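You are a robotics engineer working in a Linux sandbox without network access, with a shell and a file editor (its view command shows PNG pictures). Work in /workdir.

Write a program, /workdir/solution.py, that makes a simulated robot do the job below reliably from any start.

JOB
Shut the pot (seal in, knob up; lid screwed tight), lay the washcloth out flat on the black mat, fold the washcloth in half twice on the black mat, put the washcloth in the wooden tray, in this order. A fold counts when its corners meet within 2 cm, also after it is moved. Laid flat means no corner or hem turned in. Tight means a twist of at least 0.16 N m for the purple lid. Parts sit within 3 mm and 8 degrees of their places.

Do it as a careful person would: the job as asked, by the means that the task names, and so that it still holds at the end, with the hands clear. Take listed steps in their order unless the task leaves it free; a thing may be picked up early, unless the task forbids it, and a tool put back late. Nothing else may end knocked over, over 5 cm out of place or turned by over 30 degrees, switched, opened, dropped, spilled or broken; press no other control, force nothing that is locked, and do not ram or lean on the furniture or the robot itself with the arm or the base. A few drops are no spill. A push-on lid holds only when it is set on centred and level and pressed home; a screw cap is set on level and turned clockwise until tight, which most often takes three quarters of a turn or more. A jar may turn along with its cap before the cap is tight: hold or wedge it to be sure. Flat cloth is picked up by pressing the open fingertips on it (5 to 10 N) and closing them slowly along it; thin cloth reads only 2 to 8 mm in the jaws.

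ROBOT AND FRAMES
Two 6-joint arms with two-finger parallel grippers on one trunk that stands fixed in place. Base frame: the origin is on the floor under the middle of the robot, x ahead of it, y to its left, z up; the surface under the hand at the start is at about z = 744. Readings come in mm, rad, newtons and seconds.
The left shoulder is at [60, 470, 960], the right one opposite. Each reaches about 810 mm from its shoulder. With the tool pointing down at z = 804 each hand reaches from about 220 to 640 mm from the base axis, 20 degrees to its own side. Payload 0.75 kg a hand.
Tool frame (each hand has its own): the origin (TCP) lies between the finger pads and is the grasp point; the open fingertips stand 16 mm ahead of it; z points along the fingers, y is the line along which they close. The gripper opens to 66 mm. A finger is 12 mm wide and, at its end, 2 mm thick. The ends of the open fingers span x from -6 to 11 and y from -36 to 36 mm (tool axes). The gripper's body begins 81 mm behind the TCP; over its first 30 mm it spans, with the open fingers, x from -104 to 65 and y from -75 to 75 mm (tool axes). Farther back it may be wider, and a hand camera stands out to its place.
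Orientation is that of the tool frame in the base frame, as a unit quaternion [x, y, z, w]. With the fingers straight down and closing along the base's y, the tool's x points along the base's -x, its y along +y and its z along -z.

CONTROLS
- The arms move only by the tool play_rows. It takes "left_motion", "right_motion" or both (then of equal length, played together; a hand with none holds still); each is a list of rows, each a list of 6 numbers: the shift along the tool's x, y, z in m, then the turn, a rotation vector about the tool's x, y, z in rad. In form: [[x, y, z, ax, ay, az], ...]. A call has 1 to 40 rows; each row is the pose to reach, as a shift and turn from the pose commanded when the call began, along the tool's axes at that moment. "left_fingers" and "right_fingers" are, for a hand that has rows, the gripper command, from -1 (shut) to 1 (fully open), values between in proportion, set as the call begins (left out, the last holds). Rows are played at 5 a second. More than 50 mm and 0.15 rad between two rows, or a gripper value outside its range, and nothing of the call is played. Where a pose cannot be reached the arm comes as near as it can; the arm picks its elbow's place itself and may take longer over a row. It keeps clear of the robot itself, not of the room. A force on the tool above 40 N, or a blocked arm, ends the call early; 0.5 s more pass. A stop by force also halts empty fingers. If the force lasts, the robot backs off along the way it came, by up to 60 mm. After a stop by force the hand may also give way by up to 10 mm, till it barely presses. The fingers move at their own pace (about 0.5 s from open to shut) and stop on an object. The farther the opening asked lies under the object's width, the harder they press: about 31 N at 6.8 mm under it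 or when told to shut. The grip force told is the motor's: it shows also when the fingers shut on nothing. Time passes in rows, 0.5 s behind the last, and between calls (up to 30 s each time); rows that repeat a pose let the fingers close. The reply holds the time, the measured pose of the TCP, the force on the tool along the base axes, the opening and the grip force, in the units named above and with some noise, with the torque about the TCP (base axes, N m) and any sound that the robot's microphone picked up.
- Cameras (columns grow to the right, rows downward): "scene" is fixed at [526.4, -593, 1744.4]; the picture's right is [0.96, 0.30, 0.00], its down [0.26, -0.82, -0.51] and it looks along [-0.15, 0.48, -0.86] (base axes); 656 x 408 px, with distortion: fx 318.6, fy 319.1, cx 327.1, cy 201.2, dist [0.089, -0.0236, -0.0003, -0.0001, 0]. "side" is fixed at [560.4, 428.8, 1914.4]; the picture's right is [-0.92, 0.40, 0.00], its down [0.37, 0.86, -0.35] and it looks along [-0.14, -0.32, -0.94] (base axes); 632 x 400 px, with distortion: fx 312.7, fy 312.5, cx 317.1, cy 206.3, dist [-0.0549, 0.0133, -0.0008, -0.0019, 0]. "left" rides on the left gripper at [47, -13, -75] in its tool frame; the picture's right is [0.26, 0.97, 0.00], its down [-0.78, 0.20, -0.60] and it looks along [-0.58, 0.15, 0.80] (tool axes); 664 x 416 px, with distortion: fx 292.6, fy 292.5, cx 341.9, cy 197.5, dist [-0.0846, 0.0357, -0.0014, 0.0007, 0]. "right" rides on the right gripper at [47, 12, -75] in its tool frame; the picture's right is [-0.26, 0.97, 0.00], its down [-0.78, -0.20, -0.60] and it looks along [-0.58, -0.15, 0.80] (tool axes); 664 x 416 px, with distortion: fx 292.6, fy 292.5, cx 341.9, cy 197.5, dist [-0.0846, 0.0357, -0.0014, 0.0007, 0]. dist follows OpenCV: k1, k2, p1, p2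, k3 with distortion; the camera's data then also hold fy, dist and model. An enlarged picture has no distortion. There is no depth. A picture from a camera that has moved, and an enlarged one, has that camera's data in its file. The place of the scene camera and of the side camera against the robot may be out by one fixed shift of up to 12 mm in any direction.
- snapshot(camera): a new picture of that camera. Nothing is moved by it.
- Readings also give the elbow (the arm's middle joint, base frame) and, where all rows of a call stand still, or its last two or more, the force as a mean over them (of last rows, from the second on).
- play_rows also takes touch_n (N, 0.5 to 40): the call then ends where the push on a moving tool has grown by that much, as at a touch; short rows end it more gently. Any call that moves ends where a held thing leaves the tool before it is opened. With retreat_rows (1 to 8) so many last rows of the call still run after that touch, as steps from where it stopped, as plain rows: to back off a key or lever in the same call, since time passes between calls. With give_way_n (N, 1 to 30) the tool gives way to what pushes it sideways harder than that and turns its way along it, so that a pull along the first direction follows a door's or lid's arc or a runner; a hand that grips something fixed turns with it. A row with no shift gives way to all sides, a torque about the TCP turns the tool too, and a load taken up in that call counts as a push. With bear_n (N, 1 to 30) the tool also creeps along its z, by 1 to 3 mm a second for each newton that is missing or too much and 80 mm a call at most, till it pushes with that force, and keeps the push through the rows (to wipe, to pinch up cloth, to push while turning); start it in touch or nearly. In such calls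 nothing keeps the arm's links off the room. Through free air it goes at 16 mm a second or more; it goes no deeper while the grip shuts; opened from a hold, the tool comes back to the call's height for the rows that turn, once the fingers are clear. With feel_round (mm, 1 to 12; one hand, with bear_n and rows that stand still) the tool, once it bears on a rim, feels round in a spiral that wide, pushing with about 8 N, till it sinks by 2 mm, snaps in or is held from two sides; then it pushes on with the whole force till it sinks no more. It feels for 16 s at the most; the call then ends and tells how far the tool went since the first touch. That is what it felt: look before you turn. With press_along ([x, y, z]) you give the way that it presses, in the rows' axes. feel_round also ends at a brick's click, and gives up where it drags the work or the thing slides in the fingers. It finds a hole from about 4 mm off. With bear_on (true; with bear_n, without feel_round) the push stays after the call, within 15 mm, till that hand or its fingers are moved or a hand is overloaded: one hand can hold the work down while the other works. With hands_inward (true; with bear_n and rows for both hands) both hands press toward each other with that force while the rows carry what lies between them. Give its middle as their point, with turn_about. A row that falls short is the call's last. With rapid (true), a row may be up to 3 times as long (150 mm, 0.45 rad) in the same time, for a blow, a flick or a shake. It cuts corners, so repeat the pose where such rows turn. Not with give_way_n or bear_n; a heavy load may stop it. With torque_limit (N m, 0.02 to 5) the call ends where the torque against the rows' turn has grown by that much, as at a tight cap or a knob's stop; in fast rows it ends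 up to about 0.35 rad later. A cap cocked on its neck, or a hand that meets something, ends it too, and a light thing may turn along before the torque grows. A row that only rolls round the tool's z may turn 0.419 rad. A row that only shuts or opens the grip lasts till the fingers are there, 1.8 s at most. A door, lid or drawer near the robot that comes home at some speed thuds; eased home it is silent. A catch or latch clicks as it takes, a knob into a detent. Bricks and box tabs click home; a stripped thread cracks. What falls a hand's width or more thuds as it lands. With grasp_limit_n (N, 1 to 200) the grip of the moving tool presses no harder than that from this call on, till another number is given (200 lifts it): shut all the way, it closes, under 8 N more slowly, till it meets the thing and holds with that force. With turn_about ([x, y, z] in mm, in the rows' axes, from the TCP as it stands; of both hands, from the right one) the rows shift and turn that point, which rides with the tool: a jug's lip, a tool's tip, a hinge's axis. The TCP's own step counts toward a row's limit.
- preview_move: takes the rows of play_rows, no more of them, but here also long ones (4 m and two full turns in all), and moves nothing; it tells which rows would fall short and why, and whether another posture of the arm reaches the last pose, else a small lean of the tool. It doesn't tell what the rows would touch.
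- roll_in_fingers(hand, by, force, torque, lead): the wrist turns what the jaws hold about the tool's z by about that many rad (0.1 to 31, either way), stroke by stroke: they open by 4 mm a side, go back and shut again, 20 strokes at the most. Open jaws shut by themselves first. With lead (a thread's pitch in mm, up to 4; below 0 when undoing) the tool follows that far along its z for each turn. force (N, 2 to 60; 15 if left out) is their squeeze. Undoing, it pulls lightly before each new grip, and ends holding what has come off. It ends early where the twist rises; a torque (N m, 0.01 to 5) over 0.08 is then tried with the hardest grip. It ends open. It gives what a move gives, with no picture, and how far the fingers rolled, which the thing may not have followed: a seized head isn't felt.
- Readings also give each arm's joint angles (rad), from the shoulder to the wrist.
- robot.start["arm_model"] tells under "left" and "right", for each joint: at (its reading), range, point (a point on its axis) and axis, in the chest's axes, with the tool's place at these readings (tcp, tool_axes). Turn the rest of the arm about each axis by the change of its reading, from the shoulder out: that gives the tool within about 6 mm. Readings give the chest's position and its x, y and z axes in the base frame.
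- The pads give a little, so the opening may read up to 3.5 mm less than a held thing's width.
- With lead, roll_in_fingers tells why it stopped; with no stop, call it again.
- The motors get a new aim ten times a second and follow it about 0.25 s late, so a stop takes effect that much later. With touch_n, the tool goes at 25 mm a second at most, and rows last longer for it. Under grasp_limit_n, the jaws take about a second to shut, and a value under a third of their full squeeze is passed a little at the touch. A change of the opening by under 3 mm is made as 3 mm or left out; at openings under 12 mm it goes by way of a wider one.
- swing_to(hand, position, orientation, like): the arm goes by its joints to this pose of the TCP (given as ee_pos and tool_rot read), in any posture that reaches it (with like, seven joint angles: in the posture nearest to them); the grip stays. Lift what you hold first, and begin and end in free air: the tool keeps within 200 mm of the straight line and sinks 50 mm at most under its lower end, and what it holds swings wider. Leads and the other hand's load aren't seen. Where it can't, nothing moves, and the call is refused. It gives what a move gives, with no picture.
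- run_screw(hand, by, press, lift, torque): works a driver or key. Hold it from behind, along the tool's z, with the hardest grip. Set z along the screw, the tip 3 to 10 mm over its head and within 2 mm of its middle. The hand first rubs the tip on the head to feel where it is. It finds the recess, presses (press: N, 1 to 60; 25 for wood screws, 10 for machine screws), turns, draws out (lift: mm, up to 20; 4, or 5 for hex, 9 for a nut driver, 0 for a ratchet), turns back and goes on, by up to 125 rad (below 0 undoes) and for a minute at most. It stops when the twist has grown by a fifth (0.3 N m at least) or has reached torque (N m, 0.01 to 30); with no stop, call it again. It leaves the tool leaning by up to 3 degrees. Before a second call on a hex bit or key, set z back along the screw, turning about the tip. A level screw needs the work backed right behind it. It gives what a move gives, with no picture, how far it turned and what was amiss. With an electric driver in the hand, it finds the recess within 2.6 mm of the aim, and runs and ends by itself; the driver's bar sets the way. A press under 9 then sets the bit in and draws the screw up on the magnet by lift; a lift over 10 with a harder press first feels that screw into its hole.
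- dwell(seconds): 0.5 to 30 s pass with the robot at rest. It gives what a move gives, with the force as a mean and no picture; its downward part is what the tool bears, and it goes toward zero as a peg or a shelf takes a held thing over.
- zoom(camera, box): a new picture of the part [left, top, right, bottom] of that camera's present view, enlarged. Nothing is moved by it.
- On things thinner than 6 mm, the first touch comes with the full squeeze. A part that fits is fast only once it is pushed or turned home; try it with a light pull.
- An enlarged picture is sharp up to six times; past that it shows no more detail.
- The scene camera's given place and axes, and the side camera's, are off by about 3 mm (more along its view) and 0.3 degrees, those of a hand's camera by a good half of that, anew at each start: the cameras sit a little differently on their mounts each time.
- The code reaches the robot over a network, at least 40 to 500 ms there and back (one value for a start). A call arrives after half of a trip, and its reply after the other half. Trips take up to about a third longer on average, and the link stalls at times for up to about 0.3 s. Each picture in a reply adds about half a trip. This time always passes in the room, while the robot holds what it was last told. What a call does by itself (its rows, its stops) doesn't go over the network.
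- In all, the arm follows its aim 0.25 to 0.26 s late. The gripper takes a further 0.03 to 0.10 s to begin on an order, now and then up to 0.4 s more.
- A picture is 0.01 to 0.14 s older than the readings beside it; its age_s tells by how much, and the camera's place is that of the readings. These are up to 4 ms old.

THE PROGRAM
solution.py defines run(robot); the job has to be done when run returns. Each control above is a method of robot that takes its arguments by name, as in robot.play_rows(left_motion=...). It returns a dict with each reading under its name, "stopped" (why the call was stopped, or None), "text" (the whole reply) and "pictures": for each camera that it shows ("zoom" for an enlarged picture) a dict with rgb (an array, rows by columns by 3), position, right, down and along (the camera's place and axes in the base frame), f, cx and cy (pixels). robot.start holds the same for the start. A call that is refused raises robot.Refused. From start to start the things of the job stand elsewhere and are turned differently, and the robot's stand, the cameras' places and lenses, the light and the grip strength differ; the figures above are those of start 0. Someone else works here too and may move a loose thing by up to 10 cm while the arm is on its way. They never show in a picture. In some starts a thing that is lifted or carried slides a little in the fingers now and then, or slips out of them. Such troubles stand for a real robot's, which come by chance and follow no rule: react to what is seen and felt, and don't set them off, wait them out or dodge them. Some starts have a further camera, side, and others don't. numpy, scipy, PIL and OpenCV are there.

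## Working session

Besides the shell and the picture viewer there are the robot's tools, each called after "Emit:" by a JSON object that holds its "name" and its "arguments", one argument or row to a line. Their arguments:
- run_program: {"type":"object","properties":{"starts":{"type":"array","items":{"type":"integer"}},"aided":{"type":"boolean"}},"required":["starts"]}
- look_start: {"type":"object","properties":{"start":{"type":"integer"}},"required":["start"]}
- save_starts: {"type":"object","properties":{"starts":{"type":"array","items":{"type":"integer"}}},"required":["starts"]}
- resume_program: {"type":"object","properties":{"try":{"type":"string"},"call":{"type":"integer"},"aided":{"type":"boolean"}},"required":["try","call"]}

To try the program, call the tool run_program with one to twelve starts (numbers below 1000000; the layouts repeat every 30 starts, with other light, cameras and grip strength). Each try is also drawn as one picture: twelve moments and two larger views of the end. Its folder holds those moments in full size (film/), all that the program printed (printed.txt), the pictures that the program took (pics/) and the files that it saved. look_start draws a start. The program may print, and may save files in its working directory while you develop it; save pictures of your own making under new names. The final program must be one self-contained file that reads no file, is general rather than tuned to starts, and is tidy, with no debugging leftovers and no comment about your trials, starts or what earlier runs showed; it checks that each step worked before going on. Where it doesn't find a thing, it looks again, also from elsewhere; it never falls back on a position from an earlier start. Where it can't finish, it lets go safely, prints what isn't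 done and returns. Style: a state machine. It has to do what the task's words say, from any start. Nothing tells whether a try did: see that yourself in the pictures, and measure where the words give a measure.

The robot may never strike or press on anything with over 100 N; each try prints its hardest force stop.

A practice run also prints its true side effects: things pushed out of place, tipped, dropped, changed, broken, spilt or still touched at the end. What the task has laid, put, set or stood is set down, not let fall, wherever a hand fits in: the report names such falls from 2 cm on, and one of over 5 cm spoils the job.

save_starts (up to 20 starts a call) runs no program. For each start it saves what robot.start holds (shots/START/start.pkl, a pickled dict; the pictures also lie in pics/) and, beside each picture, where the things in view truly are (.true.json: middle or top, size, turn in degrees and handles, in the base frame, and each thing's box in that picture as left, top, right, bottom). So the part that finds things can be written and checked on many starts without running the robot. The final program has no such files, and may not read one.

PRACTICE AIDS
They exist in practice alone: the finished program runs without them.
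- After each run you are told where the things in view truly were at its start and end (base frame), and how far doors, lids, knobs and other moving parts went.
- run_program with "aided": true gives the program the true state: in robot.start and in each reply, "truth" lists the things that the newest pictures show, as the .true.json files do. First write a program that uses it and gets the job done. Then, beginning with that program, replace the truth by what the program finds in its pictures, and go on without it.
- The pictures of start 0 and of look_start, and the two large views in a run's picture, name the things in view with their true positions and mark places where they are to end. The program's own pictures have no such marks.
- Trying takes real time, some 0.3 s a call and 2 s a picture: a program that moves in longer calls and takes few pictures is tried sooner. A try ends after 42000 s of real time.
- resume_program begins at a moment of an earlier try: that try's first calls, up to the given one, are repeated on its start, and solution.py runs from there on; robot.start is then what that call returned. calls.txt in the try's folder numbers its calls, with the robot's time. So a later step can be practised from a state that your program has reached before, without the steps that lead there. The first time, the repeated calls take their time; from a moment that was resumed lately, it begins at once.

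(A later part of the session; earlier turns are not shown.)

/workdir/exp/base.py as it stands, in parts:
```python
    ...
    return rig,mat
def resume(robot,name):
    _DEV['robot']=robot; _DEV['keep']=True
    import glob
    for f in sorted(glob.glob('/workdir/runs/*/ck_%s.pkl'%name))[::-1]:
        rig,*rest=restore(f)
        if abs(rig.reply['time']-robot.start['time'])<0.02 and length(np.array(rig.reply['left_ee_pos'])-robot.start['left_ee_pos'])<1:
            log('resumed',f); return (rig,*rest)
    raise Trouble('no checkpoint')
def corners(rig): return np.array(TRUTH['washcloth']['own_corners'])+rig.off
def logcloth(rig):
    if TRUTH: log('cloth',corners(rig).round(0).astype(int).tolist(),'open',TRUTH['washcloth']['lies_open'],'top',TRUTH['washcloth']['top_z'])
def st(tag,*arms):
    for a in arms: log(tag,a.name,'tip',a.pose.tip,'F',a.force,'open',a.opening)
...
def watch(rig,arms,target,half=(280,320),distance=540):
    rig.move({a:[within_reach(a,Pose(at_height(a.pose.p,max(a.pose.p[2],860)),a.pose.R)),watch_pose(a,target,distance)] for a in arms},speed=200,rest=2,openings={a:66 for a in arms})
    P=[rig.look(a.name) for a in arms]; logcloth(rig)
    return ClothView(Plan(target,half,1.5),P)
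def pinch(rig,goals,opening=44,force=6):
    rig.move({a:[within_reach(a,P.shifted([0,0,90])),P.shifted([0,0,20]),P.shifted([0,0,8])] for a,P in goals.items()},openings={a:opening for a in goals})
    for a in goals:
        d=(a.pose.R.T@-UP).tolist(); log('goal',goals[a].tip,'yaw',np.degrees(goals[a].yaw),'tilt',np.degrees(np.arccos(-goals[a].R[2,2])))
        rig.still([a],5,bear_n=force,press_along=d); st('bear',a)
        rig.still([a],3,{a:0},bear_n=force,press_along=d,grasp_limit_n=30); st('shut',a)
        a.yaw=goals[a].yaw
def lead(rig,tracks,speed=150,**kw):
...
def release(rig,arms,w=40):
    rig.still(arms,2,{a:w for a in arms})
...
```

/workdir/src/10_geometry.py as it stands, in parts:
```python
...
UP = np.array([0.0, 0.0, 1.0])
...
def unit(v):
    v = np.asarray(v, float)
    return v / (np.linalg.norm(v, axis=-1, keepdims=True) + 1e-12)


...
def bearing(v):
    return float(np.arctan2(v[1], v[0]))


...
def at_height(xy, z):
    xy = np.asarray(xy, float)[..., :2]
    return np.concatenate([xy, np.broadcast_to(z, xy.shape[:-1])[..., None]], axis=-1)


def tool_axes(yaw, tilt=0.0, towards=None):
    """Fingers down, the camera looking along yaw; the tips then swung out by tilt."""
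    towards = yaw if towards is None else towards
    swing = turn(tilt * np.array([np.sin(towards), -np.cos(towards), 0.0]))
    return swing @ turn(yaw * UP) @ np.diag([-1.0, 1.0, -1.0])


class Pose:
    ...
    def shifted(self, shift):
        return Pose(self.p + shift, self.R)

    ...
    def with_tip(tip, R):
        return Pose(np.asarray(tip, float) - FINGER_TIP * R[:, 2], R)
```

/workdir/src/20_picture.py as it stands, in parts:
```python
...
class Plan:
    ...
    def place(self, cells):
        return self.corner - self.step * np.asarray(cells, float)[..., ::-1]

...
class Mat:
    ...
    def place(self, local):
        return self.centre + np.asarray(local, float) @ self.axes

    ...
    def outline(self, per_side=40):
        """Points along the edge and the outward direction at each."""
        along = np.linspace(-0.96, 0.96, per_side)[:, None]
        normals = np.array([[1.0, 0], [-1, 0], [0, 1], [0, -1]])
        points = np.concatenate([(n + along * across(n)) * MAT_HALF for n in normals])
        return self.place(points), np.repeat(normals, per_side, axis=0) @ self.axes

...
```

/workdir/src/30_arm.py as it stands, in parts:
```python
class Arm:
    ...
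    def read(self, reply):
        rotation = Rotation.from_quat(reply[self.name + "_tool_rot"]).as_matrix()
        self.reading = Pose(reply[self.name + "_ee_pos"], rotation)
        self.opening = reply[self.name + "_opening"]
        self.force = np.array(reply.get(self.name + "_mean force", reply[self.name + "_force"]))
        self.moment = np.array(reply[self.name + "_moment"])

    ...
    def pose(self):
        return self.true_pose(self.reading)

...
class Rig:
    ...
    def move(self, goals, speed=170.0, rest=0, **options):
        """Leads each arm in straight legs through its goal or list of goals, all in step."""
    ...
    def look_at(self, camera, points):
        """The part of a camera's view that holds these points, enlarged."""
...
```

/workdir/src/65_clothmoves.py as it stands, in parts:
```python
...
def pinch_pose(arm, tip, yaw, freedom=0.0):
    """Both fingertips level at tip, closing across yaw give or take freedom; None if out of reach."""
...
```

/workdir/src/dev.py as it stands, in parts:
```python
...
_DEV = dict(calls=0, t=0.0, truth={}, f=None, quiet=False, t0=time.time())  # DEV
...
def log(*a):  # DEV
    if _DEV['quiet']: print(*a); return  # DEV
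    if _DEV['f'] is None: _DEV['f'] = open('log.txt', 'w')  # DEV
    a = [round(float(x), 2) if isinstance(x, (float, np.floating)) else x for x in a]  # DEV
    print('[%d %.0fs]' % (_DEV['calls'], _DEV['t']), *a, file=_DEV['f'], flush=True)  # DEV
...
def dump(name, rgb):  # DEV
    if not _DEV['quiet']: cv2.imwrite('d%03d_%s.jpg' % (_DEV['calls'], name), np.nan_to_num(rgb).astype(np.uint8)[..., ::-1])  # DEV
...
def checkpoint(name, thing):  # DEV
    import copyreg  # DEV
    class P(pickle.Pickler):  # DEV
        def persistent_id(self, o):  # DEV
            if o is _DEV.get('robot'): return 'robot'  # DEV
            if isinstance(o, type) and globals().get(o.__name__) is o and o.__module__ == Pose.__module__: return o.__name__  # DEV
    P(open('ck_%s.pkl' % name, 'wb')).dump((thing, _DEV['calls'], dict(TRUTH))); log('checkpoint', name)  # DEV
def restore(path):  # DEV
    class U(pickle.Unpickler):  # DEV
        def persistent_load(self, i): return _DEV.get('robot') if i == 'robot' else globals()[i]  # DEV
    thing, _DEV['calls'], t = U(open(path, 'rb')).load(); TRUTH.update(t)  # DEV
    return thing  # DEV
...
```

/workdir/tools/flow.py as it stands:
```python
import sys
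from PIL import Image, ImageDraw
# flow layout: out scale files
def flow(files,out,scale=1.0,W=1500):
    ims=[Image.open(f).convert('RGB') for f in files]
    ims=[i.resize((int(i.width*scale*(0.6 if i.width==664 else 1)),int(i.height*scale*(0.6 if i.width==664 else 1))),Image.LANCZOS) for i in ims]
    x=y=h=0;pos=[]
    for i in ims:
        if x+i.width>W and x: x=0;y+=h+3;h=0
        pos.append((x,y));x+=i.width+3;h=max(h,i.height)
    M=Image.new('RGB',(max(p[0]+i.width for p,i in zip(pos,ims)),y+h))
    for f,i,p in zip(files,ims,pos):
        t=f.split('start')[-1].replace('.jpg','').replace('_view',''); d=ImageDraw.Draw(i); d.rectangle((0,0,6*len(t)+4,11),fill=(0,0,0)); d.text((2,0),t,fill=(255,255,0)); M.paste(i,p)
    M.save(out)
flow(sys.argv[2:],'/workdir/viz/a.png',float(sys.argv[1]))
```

```bash
cd /workdir; for s in 0 5 8 9 14 23; do echo == $s; grep -e HANG -e ' tail' -e shut -e '] D ' -e stopped -e told -e yaws -e check -e '] W ' -e Error runs/010_start$s/log.txt | sed -e 's/F \[.*\] open/open/' | cut -c1-150; done; python3 tools/flow.py 0.62 $(for s in 0 5 8 9 14 23; do ls runs/010_start$s/d*_view.jpg runs/010_start$s/d*_hang.jpg | sort | tail -n +2; done)
```

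```text
== 0
[24 35s] shut left tip [609.4 402.3 743.3] open 1.6
[27 46s] HANG 344.0 true 356.59 held at [ 34.7 220.  268.7 363.4]
[35 69s] tail [260.8  59.3] 359.42 0.72 err 3.64
[38 76s] shut left tip [346.7  66.8 746.7] open 2.3
[41 86s] HANG 314.0 true 326.35 held at [ 62.9 190.6 283.  330.6]
[49 108s] tail [299.4  21.6] 329.76 0.7 err 7.16
[52 115s] shut left tip [376.3  57.7 748.7] open 2.0
[55 125s] HANG 304.0 true 323.05 held at [ 69.3 165.2 269.8 323.2]
[63 147s] tail [338.7 -24.7] 334.47 0.87 err 5.35
[66 154s] shut left tip [352.9  52.8 749. ] open 1.6
[69 164s] HANG 350.0 true 347.66 held at [ 73.  183.4 297.8 351.7]
[74 181s] tail [374.9  16. ] 325.23 1.0 err 4.7
[77 189s] shut right tip [386.   32.2 746.2] open 2.3
[77 189s] W 315.0
[83 205s] D [354.7   7. ] 1.0 278.56 err 3.82
[86 213s] shut left tip [373.    6.9 747.4] open 0.0
[86 213s] yaws [-47.7  48.9]
[87 215s]    stopped: stopped in row 4 (left hand): the held thing left the tool; the commanded pose is now the measured one
[87 215s]    told: {'stopped in row 4 (left hand)': 'the held thing left the tool; the commanded pose is now the measured one'}
[93 227s] checkpoint flat
== 5
[24 37s] shut left tip [718.2 306.3 745.2] open 3.1
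[27 47s] HANG 350.0 true 358.85 held at [ 10.  233.2 260.7 367.5]
[35 69s] tail [352.7  64.8] 361.63 0.0 err 4.93
[38 76s] shut left tip [407.6 113.  746.3] open 2.0
[41 87s] HANG 308.0 true 320.59 held at [ 69.3 202.9 233.2 328.1]
[49 108s] tail [438.8  14.7] 295.95 0.97 err 4.43
[52 114s]    stopped: stopped in row 1 (left hand): the force on the tool passed its limit at 45 N (the readings are from after the stop); the command
[52 114s]    told: {'stopped in row 1 (left hand)': 'the force on the tool passed its limit at 45 N (the readings are from after the stop); the comman
[52 114s] shut left tip [511.1  38.9 749.6] open 19.4
[55 124s] HANG 0.0 true 452.83 held at [445.6 453.1 454.7 509.6]
== 8
[24 33s] shut left tip [545.5 312.  741.3] open 1.9
[27 43s] HANG 378.0 true 386.57 held at [ 17.2 260.  269.3 386.7]
[35 65s] tail [310.  -40.9] 371.52 1.0 err 2.94
[38 72s] shut left tip [387.4  -1.7 745.5] open 2.2
[41 82s] HANG 296.0 true 301.14 held at [ 72.2 149.1 280.9 308.2]
[49 103s] tail [ 429.8 -112.8] 321.08 0.0 err 9.11
[52 111s] shut left tip [437.7 -98.9 751.2] open 3.0
[55 120s] HANG 346.0 true 363.05 held at [ 21.4 234.4 242.2 366. ]
[63 142s] tail [304.3 -41. ] 343.88 0.98 err 2.72
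[66 149s] shut left tip [288.   34.9 745.6] open 0.0
[69 158s] HANG 0.0 true 447.0 held at [443.5 451.8 453.7 509.3]
== 9
[24 36s] shut left tip [601.  331.5 742.3] open 1.5
[27 46s] HANG 380.0 true 403.04 held at [  8.1 264.5 279.4 407.3]
[35 70s] tail [298.6  24. ] 399.02 1.0 err 1.82
[38 78s] shut left tip [378.7  40.9 746.4] open 2.0
[41 88s] HANG 360.0 true 360.69 held at [ 62.4 186.6 283.4 362.6]
[46 105s] tail [371.8   3.8] 350.65 1.0 err 4.08
[49 112s] shut right tip [387.4  15.7 745.5] open 1.7
[49 112s] W 328.3
[55 128s] D [365.6   3.2] 1.0 285.88 err 4.58
[58 137s] shut left tip [388.4   2.4 746.4] open 2.2
[58 137s] yaws [-44.3  39.7]
[65 153s] checkpoint flat
== 14
[24 31s] shut left tip [610.5 345.4 741.7] open 1.8
[27 41s] HANG 322.0 true 338.89 held at [ 28.  184.5 273.  347.3]
[35 61s] tail [354.1  -3. ] 330.41 0.98 err 0.88
[38 67s] shut left tip [362.   77.6 746.1] open 0.0
[41 77s] HANG 0.0 true 447.76 held at [434.6 435.6 453.3 519. ]
== 23
[24 34s] shut left tip [581.  410.4 746. ] open 1.6
[27 44s] HANG 316.0 true 333.39 held at [ 21.9 184.8 258.1 341.5]
[35 66s] tail [231.8  73.6] 351.49 0.73 err 2.28
[38 73s] shut left tip [318.7  87.2 745.4] open 1.6
[41 83s] HANG 358.0 true 358.2 held at [ 58.4 189.8 288.7 360.8]
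[46 100s] tail [291.2  71.8] 356.85 1.0 err 5.86
[49 108s] shut right tip [296.9  93.6 748.7] open 2.1
[49 108s] W 331.95
[55 124s] D [299.   34.4] 0.0 275.85 err 7.19
[58 132s] shut left tip [319.6  38.1 746. ] open 2.1
[58 132s] yaws [-57.   42.8]
[65 148s] checkpoint flat
```

View /workdir/viz/a.png

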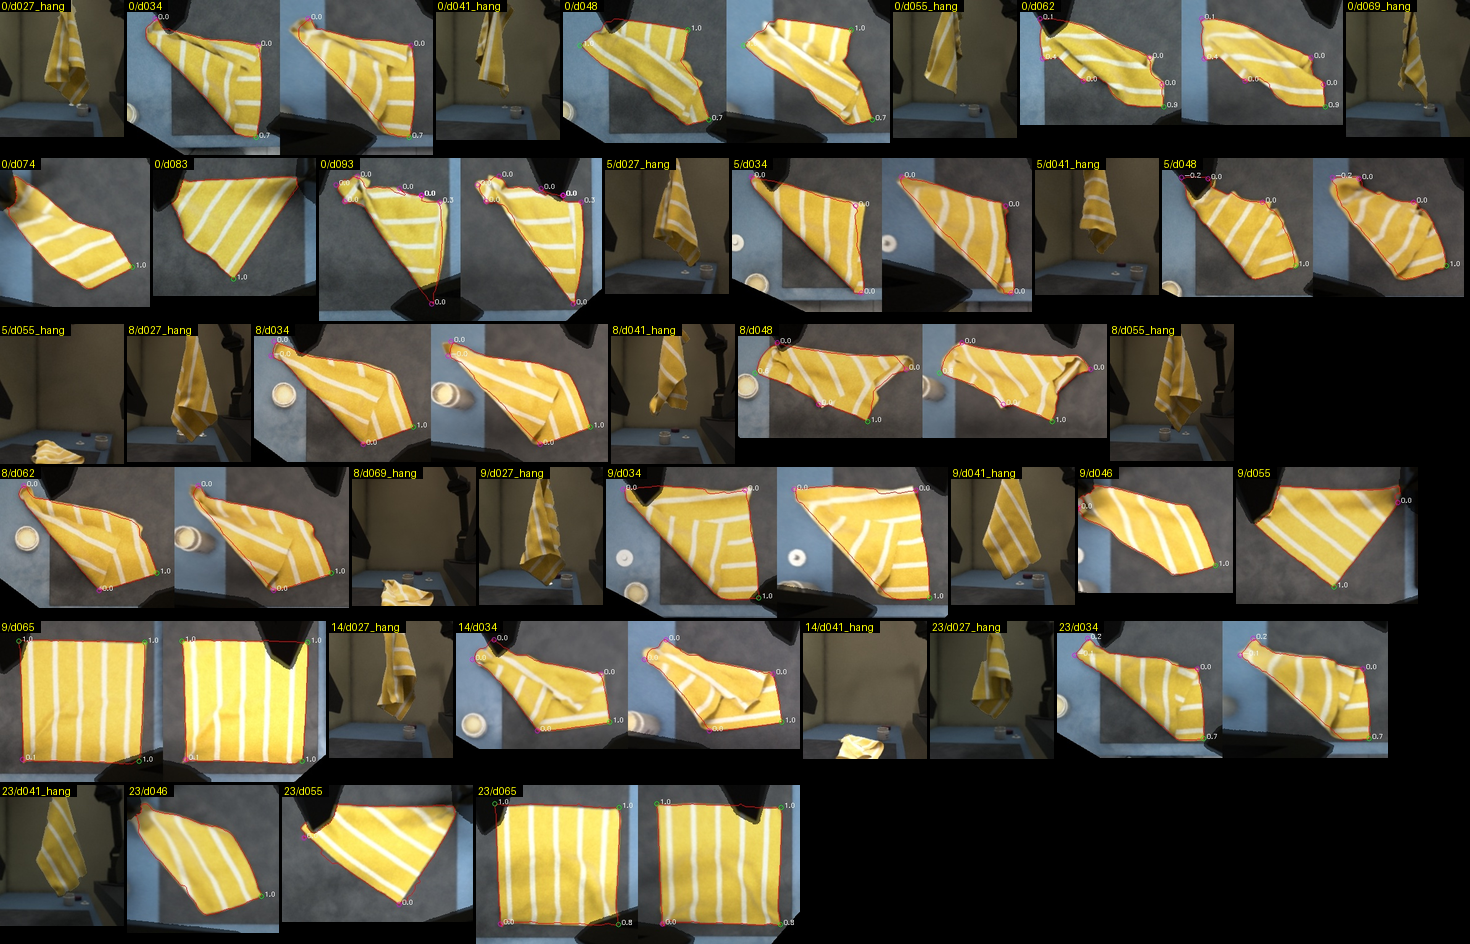

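```bash
cd /workdir && sed -n '/^\[49 /,/^\[53 /p' runs/010_start5/log.txt | cut -c1-260; sed -n '/^\[63 /,/^\[67 /p' runs/010_start8/log.txt| cut -c1-260;  sed -n '/^\[35 /,/^\[39 /p' runs/010_start14/log.txt| cut -c1-260; sed -n '/^\[83 /,/^\[87 /p' runs/010_start0/log.txt| cut -c1-260; tail -4 runs/010_start9/log.txt;  tail -4 runs/010_start23/log.txt; python3 tools/flow.py 1.4 runs/010_start9/d065_view.jpg runs/010_start23/d065_view.jpg runs/010_start9/d060_see.jpg
```

```text
[49 108s] tail [438.8  14.7] 295.95 0.97 err 4.43
[50 112s] goal [509.8  43.1 745. ] yaw 2.38 tilt 20.63
[51 113s] bear left tip [509.7  41.2 748. ] F [-7.2  7.1  6.3] open 35.0
[52 114s]    stopped: stopped in row 1 (left hand): the force on the tool passed its limit at 45 N (the readings are from after the stop); the commanded pose is now the measured one
[52 114s]    told: {'stopped in row 1 (left hand)': 'the force on the tool passed its limit at 45 N (the readings are from after the stop); the commanded pose is now the measured one'}
[52 114s] shut left tip [511.1  38.9 749.6] F [ 2.2 -2.3  2. ] open 19.4
[55 124s] cloth [[541, 37, 753], [437, 10, 759], [586, 71, 759], [657, 218, 745]] open 0.41 top 775.0
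[55 124s] HANG 0.0 true 452.83 held at [445.6 453.1 454.7 509.6]
[55 124s] real seconds 383.51
[63 142s] tail [304.3 -41. ] 343.88 0.98 err 2.72
[64 146s] goal [289.8  40.  745. ] yaw -74.99 tilt 0.0
[65 147s] bear left tip [290.4  36.6 745.4] F [ 0.3 -0.1  3.7] open 35.5
[66 149s] shut left tip [288.   34.9 745.6] F [-2.2  2.6  8.8] open 0.0
[69 158s] cloth [[387, 48, 754], [503, 273, 772], [346, 109, 747], [308, -40, 749]] open 0.45 top 776.0
[69 158s] HANG 0.0 true 447.0 held at [443.5 451.8 453.7 509.3]
[69 158s] real seconds 449.75
[35 61s] tail [354.1  -3. ] 330.41 0.98 err 0.88
[36 64s] goal [353.1  77.7 745. ] yaw -82.73 tilt 0.0
[37 66s] bear left tip [356.7  76.1 746.2] F [-2.1  2.3  8.7] open 35.4
[38 67s] shut left tip [362.   77.6 746.1] F [0.5 1.2 7.2] open 0.0
[41 77s] cloth [[402, 45, 757], [554, 282, 742], [411, 140, 759], [354, -1, 745]] open 0.44 top 772.0
[41 77s] HANG 0.0 true 447.76 held at [434.6 435.6 453.3 519. ]
[41 77s] real seconds 210.94
[83 205s] cloth [[584, 91, 748], [451, 75, 756], [586, -161, 771], [358, 9, 748]] open 0.52 top 779.0
[83 205s] view area 0.50 [([355, 7], 85, 1.0, [264, 156])]
[83 205s] D [354.7   7. ] 1.0 278.56 err 3.82
[84 209s] goal [374.6   9.4 745. ] yaw 6.8 tilt 0.0
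[85 211s] bear left tip [372.3   8.6 747.3] F [-1.4  2.2  7.8] open 33.5
[86 213s] shut left tip [373.    6.9 747.4] F [-5.2  7.   8.1] open 0.0
[86 213s] yaws [-47.7  48.9]
[87 215s]    stopped: stopped in row 4 (left hand): the held thing left the tool; the commanded pose is now the measured one
[65 153s] cloth [[594, -141, 754], [319, -134, 745], [308, 150, 758], [598, 155, 750]] open 0.97 top 759.0
[65 153s] view area 0.95 [([603, 159], 87, 1.0, [294, 300]), ([316, 149], 95, 0.1, [276, 294]), ([311, -133], 102, 1.0, [282, 54]), ([599, -145], 93, 1.0, [300, 282])]
[65 153s] checkpoint flat
[65 153s] real seconds 490.31
[65 148s] cloth [[531, -79, 745], [252, -81, 748], [251, 202, 754], [539, 214, 748]] open 0.93 top 762.0
[65 148s] view area 0.93 [([546, 219], 80, 1.0, [300, 300]), ([254, 205], 69, 0.0, [30, 294]), ([252, -81], 77, 0.8, [282, 276]), ([536, -83], 91, 1.0, [90, 282])]
[65 148s] checkpoint flat
[65 148s] real seconds 499.35
```

View /workdir/viz/a.png

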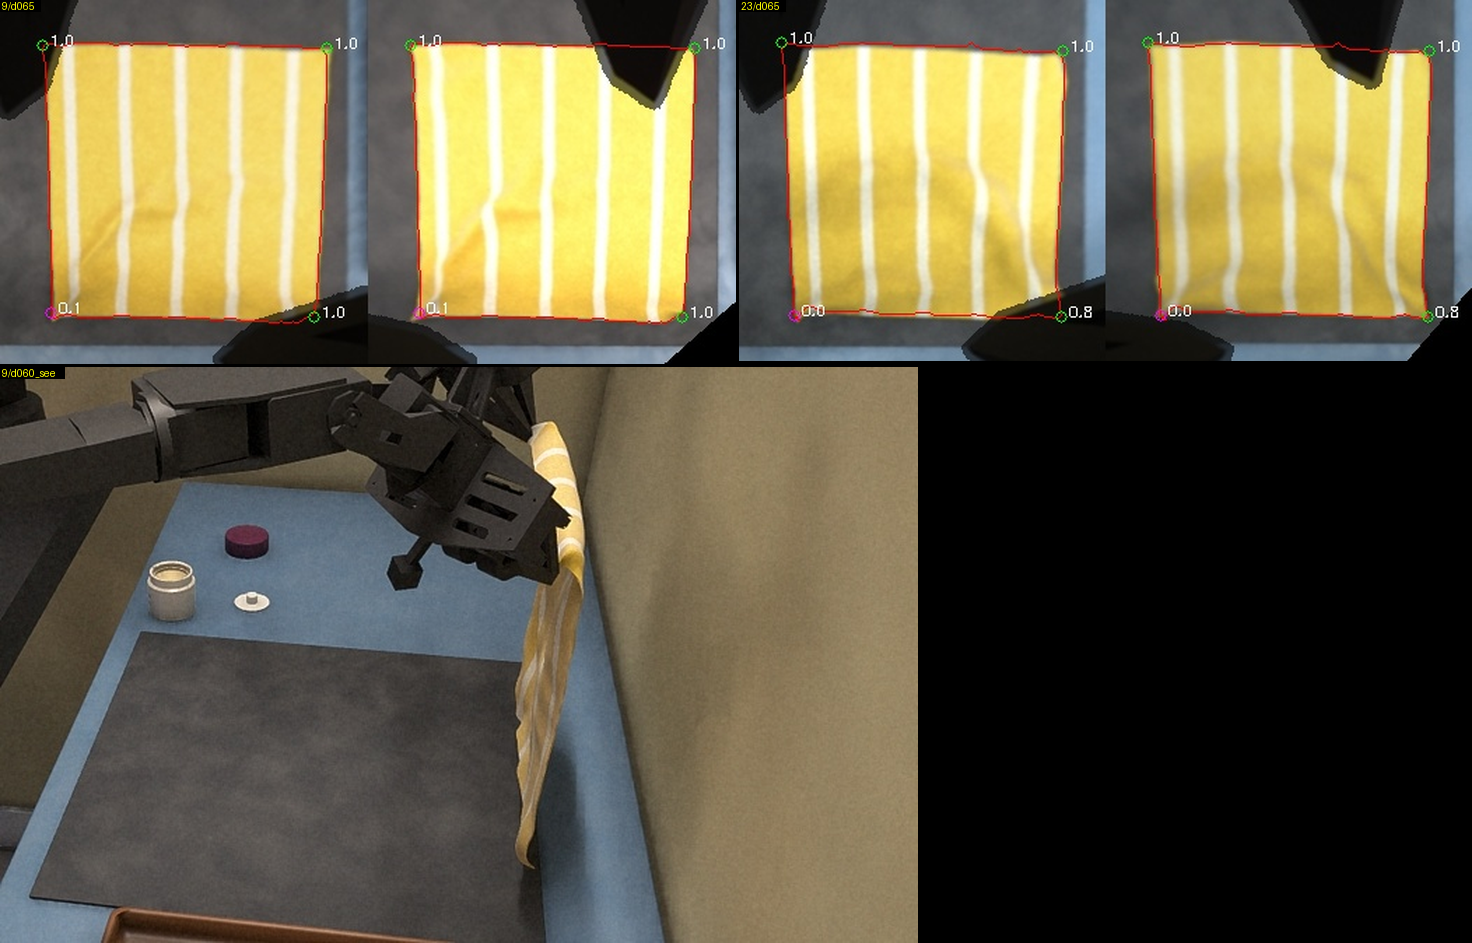

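```bash
cd /workdir && cat >> exp/base.py <<'E'
def variant():
    import glob,os
    Q=eval(open('/workdir/queue.txt').read()); first=Q[0]
    n=len(set(os.path.basename(d)[:3] for d in glob.glob('/workdir/runs/*') if os.path.basename(d)[:3]>=first and os.path.exists(d+'/log.txt') and os.path.realpath(d)!=os.path.realpath('.')))
    log('variant',n,Q[1+n],os.getcwd()); return Q[1+n]
def close_up(rig,points,name,half=45,cams=('scene','side')):
    ims=[]
    for p in points:
        box=np.array([[p[0]+a*half,p[1]+b*half,z] for a in(-1,1) for b in(-1,1) for z in (744,790)])
        for c in cams: ims.append(cv2.resize(rig.look_at(c,box).rgb[:,120:540],(280,277)))
    dump(name,np.hstack(ims)); logcloth(rig)
def mismatch(rig):
    c=corners(rig); a=[c[0]-c[1],c[3]-c[2]]; b=[c[0]-c[3],c[1]-c[2]]
    log('MISMATCH',np.round(min(a,b,key=lambda t:np.abs(t).sum())).tolist(),'all',np.linalg.norm(c[:,None]-c,axis=2).max())
E
cat > exp/f1.py <<'E'
def main(robot):
    rig,mat=resume(robot,'flat'); L,R=rig.arms; V=variant()
    v=watch(rig,[L,R],mat.place([-50,-30]))
    K={(fx,a):v.outline[np.argmax(v.outline@[fx,a.side])] for fx in(-1,1) for a in rig.arms}
    f=V['from']; goals={}; ends={}
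    for a in rig.arms:
        inw=unit([-f,-a.side]); inw2=unit([f,-a.side]); tip=at_height(K[f,a]+V['inset']*inw,745)
        if V['kind']=='scoop':
            if f<0: y0=-a.side*np.radians(135); y1=-a.side*np.radians(45); P=Pose.with_tip(tip,tool_axes(y0)); P.yaw=y0
            else: P=pinch_pose(a,tip,-a.side*np.radians(45)); y1=-a.side*np.radians(135)
        else:
            P=pinch_pose(a,tip,bearing(inw)); y1=P.yaw+V.get('spin',0)*a.side
        goals[a]=P; ends[a]=(at_height(K[-f,a]+V['end']*inw2,752),y1)
    pinch(rig,goals,opening=V['w'])
    close_up(rig,[a.pose.tip for a in rig.arms],'pinched')
    tr={}
    for a in rig.arms:
        s=a.pose.tip; e,y1=ends[a]; tr[a]=[]
        for u in np.linspace(0,np.pi,7)[1:]:
            k=(1-np.cos(u))/2; tr[a].append((s+(e-s)*k+UP*V['h']*np.sin(u),a.yaw+(y1-a.yaw)*k))
    lead(rig,tr,speed=120,rest=2); st('end',L,R); log('ends',[e[0] for e in ends.values()])
    close_up(rig,[a.pose.tip for a in rig.arms],'laid')
    release(rig,rig.arms,26)
    rig.move({a:a.pose.shifted([0,0,50]) for a in rig.arms},speed=80)
    v=watch(rig,[L,R],mat.place([-50,-30])); mismatch(rig)
    checkpoint('fold1',(rig,mat))
E
./mk exp/base.py exp/f1.py; cat > queue.txt <<'E'
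['011',
 dict(kind='scoop',inset=10,w=34,end=6,h=110,**{'from':-1}),
 dict(kind='straddle',inset=24,w=30,end=26,h=105,**{'from':-1}),
 dict(kind='scoop',inset=10,w=34,end=6,h=110,**{'from':1}),
]
E
```

```text
(no output)
```

Emit:
{"name": "resume_program", "arguments": {
  "try": "010_start9",
  "call": 65,
  "aided": true
}}

```text
start 9: the program ran to its end; ended at 154 s after 0 calls; force stops 0; side effects: none; picture: runs/011_start9/film.png
truly, at the start (base frame, mm): body butter pot middle [306.0, 319.0, 766.0], turned -93.0 degrees; white seal middle [394.0, 351.0, 746.0], turned 6.0 degrees; purple lid middle [368.0, 487.0, 750.0], turned 169.0 degrees; washcloth middle [550.0, 413.0, 762.0], its own corners [[563.0, 410.0, 741.0], [593.0, 322.0, 746.0], [496.0, 465.0, 741.0], [568.0, 547.0, 744.0]], 24% lying open; black mat top [490.0, 50.0, 744.0], turned -90.0 degrees; cloth tray top [534.0, -301.0, 746.0], turned -90.0 degrees
truly, at the end (base frame, mm): body butter pot middle [306.0, 319.0, 766.0], turned -93.0 degrees; white seal middle [394.0, 351.0, 746.0], turned 6.0 degrees; purple lid middle [368.0, 487.0, 750.0], turned 169.0 degrees; washcloth middle [451.0, 10.0, 746.0], its own corners [[591.0, -137.0, 754.0], [316.0, -130.0, 745.0], [305.0, 154.0, 758.0], [595.0, 159.0, 750.0]], 97% lying open; black mat top [490.0, 50.0, 744.0], turned -90.0 degrees; cloth tray top [534.0, -301.0, 746.0], turned -90.0 degrees
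EXC
```

```bash
cd /workdir && cat runs/011_start9/log.txt; cat runs/011_start9/calls.txt | tail -3; ls runs/011_start9
```

```text
[65 0s] Traceback (most recent call last):
  File "solution.py", line 877, in run
    try: main(robot)
         ~~~~^^^^^^^
  File "solution.py", line 895, in main
    rig,mat=resume(robot,'flat'); L,R=rig.arms; V=variant()
            ~~~~~~^^^^^^^^^^^^^^
  File "solution.py", line 841, in resume
    if abs(rig.reply['time']-robot.start['time'])<0.02 and length(np.array(rig.reply['left_ee_pos'])-robot.start['left_ee_pos'])<1:
           ~~~~~~~~~^^^^^^^^
KeyError: 'time'

[65 0s] real seconds 476.74
63 153.4 s play_rows
64 153.7 s snapshot
65 154.1 s snapshot
calls.txt
film
film.png
log.txt
pics
pics.pkl
printed.txt
solution.py
```

```bash
cd /workdir && python3 - <<'E'
p='exp/base.py'; s=open(p).read()
a=s.index('def resume('); b=s.index('def corners(')
s=s[:a]+'''def resume(robot,V):
    _DEV['robot']=robot; _DEV['keep']=True
    return restore('/workdir/runs/%s.pkl'%V['ck'])
'''+s[b:]
open(p,'w').write(s)
p='exp/f1.py'; s=open(p).read()
s=s.replace("rig,mat=resume(robot,'flat'); L,R=rig.arms; V=variant()","V=variant(); rig,mat=resume(robot,V); L,R=rig.arms")
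open(p,'w').write(s)
E
./mk exp/base.py exp/f1.py; cat > queue.txt <<'E'
['012',
 dict(ck='010_start9/ck_flat',kind='scoop',inset=10,w=34,end=6,h=110,**{'from':-1}),
 dict(ck='010_start9/ck_flat',kind='straddle',inset=24,w=30,end=26,h=105,**{'from':-1}),
 dict(ck='010_start9/ck_flat',kind='scoop',inset=10,w=34,end=6,h=110,**{'from':1}),
]
E
```

```text
(no output)
```

Emit:
{"name": "resume_program", "arguments": {
  "try": "010_start9",
  "call": 65,
  "aided": true
}}

```text
start 9: the program ran to its end; ended at 185 s after 22 calls; force stops 0; side effects: none; picture: runs/012_start9/film.png
truly, at the start (base frame, mm): body butter pot middle [306.0, 319.0, 766.0], turned -93.0 degrees; white seal middle [394.0, 351.0, 746.0], turned 6.0 degrees; purple lid middle [368.0, 487.0, 750.0], turned 169.0 degrees; washcloth middle [550.0, 413.0, 762.0], its own corners [[563.0, 410.0, 741.0], [593.0, 322.0, 746.0], [496.0, 465.0, 741.0], [568.0, 547.0, 744.0]], 24% lying open; black mat top [490.0, 50.0, 744.0], turned -90.0 degrees; cloth tray top [534.0, -301.0, 746.0], turned -90.0 degrees
truly, at the end (base frame, mm): body butter pot middle [306.0, 319.0, 766.0], turned -93.0 degrees; white seal middle [394.0, 351.0, 746.0], turned 6.0 degrees; purple lid middle [368.0, 487.0, 750.0], turned 169.0 degrees; washcloth middle [532.0, 4.0, 747.0], its own corners [[589.0, -138.0, 748.0], [584.0, -131.0, 763.0], [606.0, 144.0, 756.0], [584.0, 156.0, 747.0]], 51% lying open; black mat top [490.0, 50.0, 744.0], turned -90.0 degrees; cloth tray top [534.0, -301.0, 746.0], turned -90.0 degrees
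```

Emit:
{"name": "resume_program", "arguments": {
  "try": "010_start9",
  "call": 65,
  "aided": true
}}

```text
start 9: the program ran to its end; ended at 185 s after 22 calls; force stops 0; side effects: none; picture: runs/013_start9/film.png
truly, at the start (base frame, mm): body butter pot middle [306.0, 319.0, 766.0], turned -93.0 degrees; white seal middle [394.0, 351.0, 746.0], turned 6.0 degrees; purple lid middle [368.0, 487.0, 750.0], turned 169.0 degrees; washcloth middle [550.0, 413.0, 762.0], its own corners [[563.0, 410.0, 741.0], [593.0, 322.0, 746.0], [496.0, 465.0, 741.0], [568.0, 547.0, 744.0]], 24% lying open; black mat top [490.0, 50.0, 744.0], turned -90.0 degrees; cloth tray top [534.0, -301.0, 746.0], turned -90.0 degrees
truly, at the end (base frame, mm): body butter pot middle [306.0, 319.0, 766.0], turned -93.0 degrees; white seal middle [394.0, 351.0, 746.0], turned 6.0 degrees; purple lid middle [368.0, 487.0, 750.0], turned 169.0 degrees; washcloth middle [449.0, 12.0, 747.0], its own corners [[590.0, -136.0, 753.0], [296.0, -121.0, 745.0], [318.0, 159.0, 779.0], [585.0, 160.0, 750.0]], 92% lying open; black mat top [490.0, 50.0, 744.0], turned -90.0 degrees; cloth tray top [534.0, -301.0, 746.0], turned -90.0 degrees
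```

Emit:
{"name": "resume_program", "arguments": {
  "try": "010_start9",
  "call": 65,
  "aided": true
}}

```text
start 9: the program ran to its end; ended at 185 s after 22 calls; force stops 0; side effects: none; picture: runs/014_start9/film.png
truly, at the start (base frame, mm): body butter pot middle [306.0, 319.0, 766.0], turned -93.0 degrees; white seal middle [394.0, 351.0, 746.0], turned 6.0 degrees; purple lid middle [368.0, 487.0, 750.0], turned 169.0 degrees; washcloth middle [550.0, 413.0, 762.0], its own corners [[563.0, 410.0, 741.0], [593.0, 322.0, 746.0], [496.0, 465.0, 741.0], [568.0, 547.0, 744.0]], 24% lying open; black mat top [490.0, 50.0, 744.0], turned -90.0 degrees; cloth tray top [534.0, -301.0, 746.0], turned -90.0 degrees
truly, at the end (base frame, mm): body butter pot middle [306.0, 319.0, 766.0], turned -93.0 degrees; white seal middle [394.0, 351.0, 746.0], turned 6.0 degrees; purple lid middle [368.0, 487.0, 750.0], turned 169.0 degrees; washcloth middle [377.0, 11.0, 747.0], its own corners [[306.0, -134.0, 747.0], [306.0, -136.0, 745.0], [307.0, 157.0, 749.0], [307.0, 153.0, 753.0]], 50% lying open; black mat top [490.0, 50.0, 744.0], turned -90.0 degrees; cloth tray top [534.0, -301.0, 746.0], turned -90.0 degrees
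```

```bash
cd /workdir && for r in runs/01[234]_start9; do grep -v -e 'view area' $r/log.txt | cut -c1-200; done; python3 tools/flow.py 1 $(for r in runs/01[234]_start9; do ls $r/d*.jpg | tail -n +2; done)
```

```text
[0 0s] variant 0 {'ck': '010_start9/ck_flat', 'kind': 'scoop', 'inset': 10, 'w': 34, 'end': 6, 'h': 110, 'from': -1} /workdir/runs/012_start9
[68 156s] cloth [[594, -141, 754], [319, -134, 745], [308, 150, 758], [598, 155, 750]] open 0.97 top 759.0
[69 161s] goal [317.1 140.5 745. ] yaw -135.0 tilt 0.0
[70 163s] bear left tip [319.8 140.6 745.5] F [-1.1  2.1  8. ] open 33.0
[71 164s] shut left tip [322.  138.  745.8] F [ 2.9 -2.5  7.2] open 1.5
[71 164s] goal [ 323.4 -124.5  745. ] yaw 135.0 tilt 0.0
[72 166s] bear right tip [ 322.9 -121.8  746.1] F [-1.4 -2.1  7.3] open 33.0
[73 168s] shut right tip [ 324.8 -119.5  746.4] F [0.8 1.  7.2] open 2.0
[77 168s] cloth [[590, -141, 754], [328, -123, 746], [323, 138, 755], [596, 154, 750]] open 0.96 top 761.0
[78 175s] end left tip [590.2 140.  749.5] F [-5.4  1.3  4. ] open 1.5
[78 175s] end right tip [ 585.3 -134.7  750.6] F [-8.2 -2.7  6.2] open 1.8
[78 175s] ends [array([599.1, 151.5, 752. ]), array([ 595.6, -144.3,  752. ])]
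[82 175s] cloth [[592, -142, 749], [582, -136, 750], [586, 143, 757], [591, 154, 745]] open 0.5 top 764.0
[87 184s] cloth [[592, -142, 748], [587, -135, 763], [609, 140, 756], [587, 152, 747]] open 0.51 top 763.0
[87 184s] MISMATCH [[5.0, -7.0, -15.0], [-22.0, 12.0, -9.0]] all 294.04
[87 184s] checkpoint fold1
[87 184s] real seconds 117.03
[0 0s] variant 1 {'ck': '010_start9/ck_flat', 'kind': 'straddle', 'inset': 24, 'w': 30, 'end': 26, 'h': 105, 'from': -1} /workdir/runs/013_start9
[68 156s] cloth [[594, -141, 754], [319, -134, 745], [308, 150, 758], [598, 155, 750]] open 0.97 top 759.0
[69 160s] goal [327.3 131.3 745. ] yaw -45.0 tilt 0.0
[70 162s] bear left tip [329.1 131.3 745.6] F [-1.3  2.2  8.7] open 30.0
[71 168s] shut left tip [327.4 129.4 745.7] F [-1.4  1.   7.9] open 3.1
[71 168s] goal [ 332.9 -114.2  745. ] yaw 45.0 tilt 0.0
[72 170s] bear right tip [ 331.8 -113.1  746.4] F [-1.8 -2.6  8.2] open 30.0
[73 173s] shut right tip [ 333.3 -113.3  746.2] F [-2.2 -4.4  9.2] open 0.0
[77 173s] cloth [[593, -140, 753], [306, -131, 746], [312, 150, 766], [588, 156, 750]] open 0.92 top 766.0
[78 176s]    stopped: stopped in row 4 (right hand): the held thing left the tool; the commanded pose is now the measured one
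[78 176s]    told: {'stopped in row 4 (right hand)': 'the held thing left the tool; the commanded pose is now the measured one'}
[78 176s] end left tip [340.  132.1 780.4] F [ 1.2  0.1 -0.4] open 2.2
[78 176s] end right tip [ 345.2 -113.4  781.6] F [1.  1.7 0.9] open 0.0
[78 176s] ends [array([584.5, 137.9, 752. ]), array([ 581.1, -130.3,  752. ])]
[82 176s] cloth [[593, -140, 753], [299, -125, 745], [324, 152, 801], [588, 156, 750]] open 0.91 top 801.0
[87 184s] cloth [[593, -140, 753], [299, -125, 745], [321, 155, 779], [588, 156, 750]] open 0.92 top 779.0
[87 184s] MISMATCH [[294.0, -15.0, 8.0], [267.0, 1.0, -29.0]] all 403.12
[87 184s] checkpoint fold1
[87 184s] real seconds 80.99
[0 0s] variant 2 {'ck': '010_start9/ck_flat', 'kind': 'scoop', 'inset': 10, 'w': 34, 'end': 6, 'h': 110, 'from': 1} /workdir/runs/014_start9
[68 156s] cloth [[594, -141, 754], [319, -134, 745], [308, 150, 758], [598, 155, 750]] open 0.97 top 759.0
[69 161s] goal [596. 149. 745.] yaw -45.0 tilt 16.04
[70 163s] bear left tip [596.2 147.8 749.1] F [-9.   5.8  8.1] open 34.2
[71 164s] shut left tip [592.7 139.6 749.5] F [-9.4  4.2  6.8] open 1.5
[71 164s] goal [ 592.6 -141.6  745. ] yaw 45.0 tilt 16.04
[72 166s] bear right tip [ 591.6 -138.5  748.5] F [-8.2 -5.7  7.3] open 34.2
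[73 168s] shut right tip [ 591.  -132.5  749. ] F [-0.6  0.5  9.6] open 1.5
[77 168s] cloth [[589, -133, 753], [316, -139, 745], [311, 154, 752], [592, 139, 753]] open 0.99 top 756.0
[78 175s] end left tip [319.7 148.4 749.5] F [ 1.3 -0.8  2.5] open 1.5
[78 175s] end right tip [ 320.  -132.2  750.6] F [0.8 1.7 2.4] open 1.5
[78 175s] ends [array([314.3, 143.6, 752. ]), array([ 320.3, -127. ,  752. ])]
[82 175s] cloth [[321, -133, 755], [309, -140, 745], [310, 153, 748], [319, 147, 753]] open 0.49 top 760.0
[87 184s] cloth [[309, -138, 747], [309, -140, 745], [310, 153, 749], [310, 149, 753]] open 0.5 top 755.0
[87 184s] MISMATCH [[0.0, 2.0, 2.0], [0.0, -4.0, 4.0]] all 293.03
[87 184s] checkpoint fold1
[87 184s] real seconds 109.32
```

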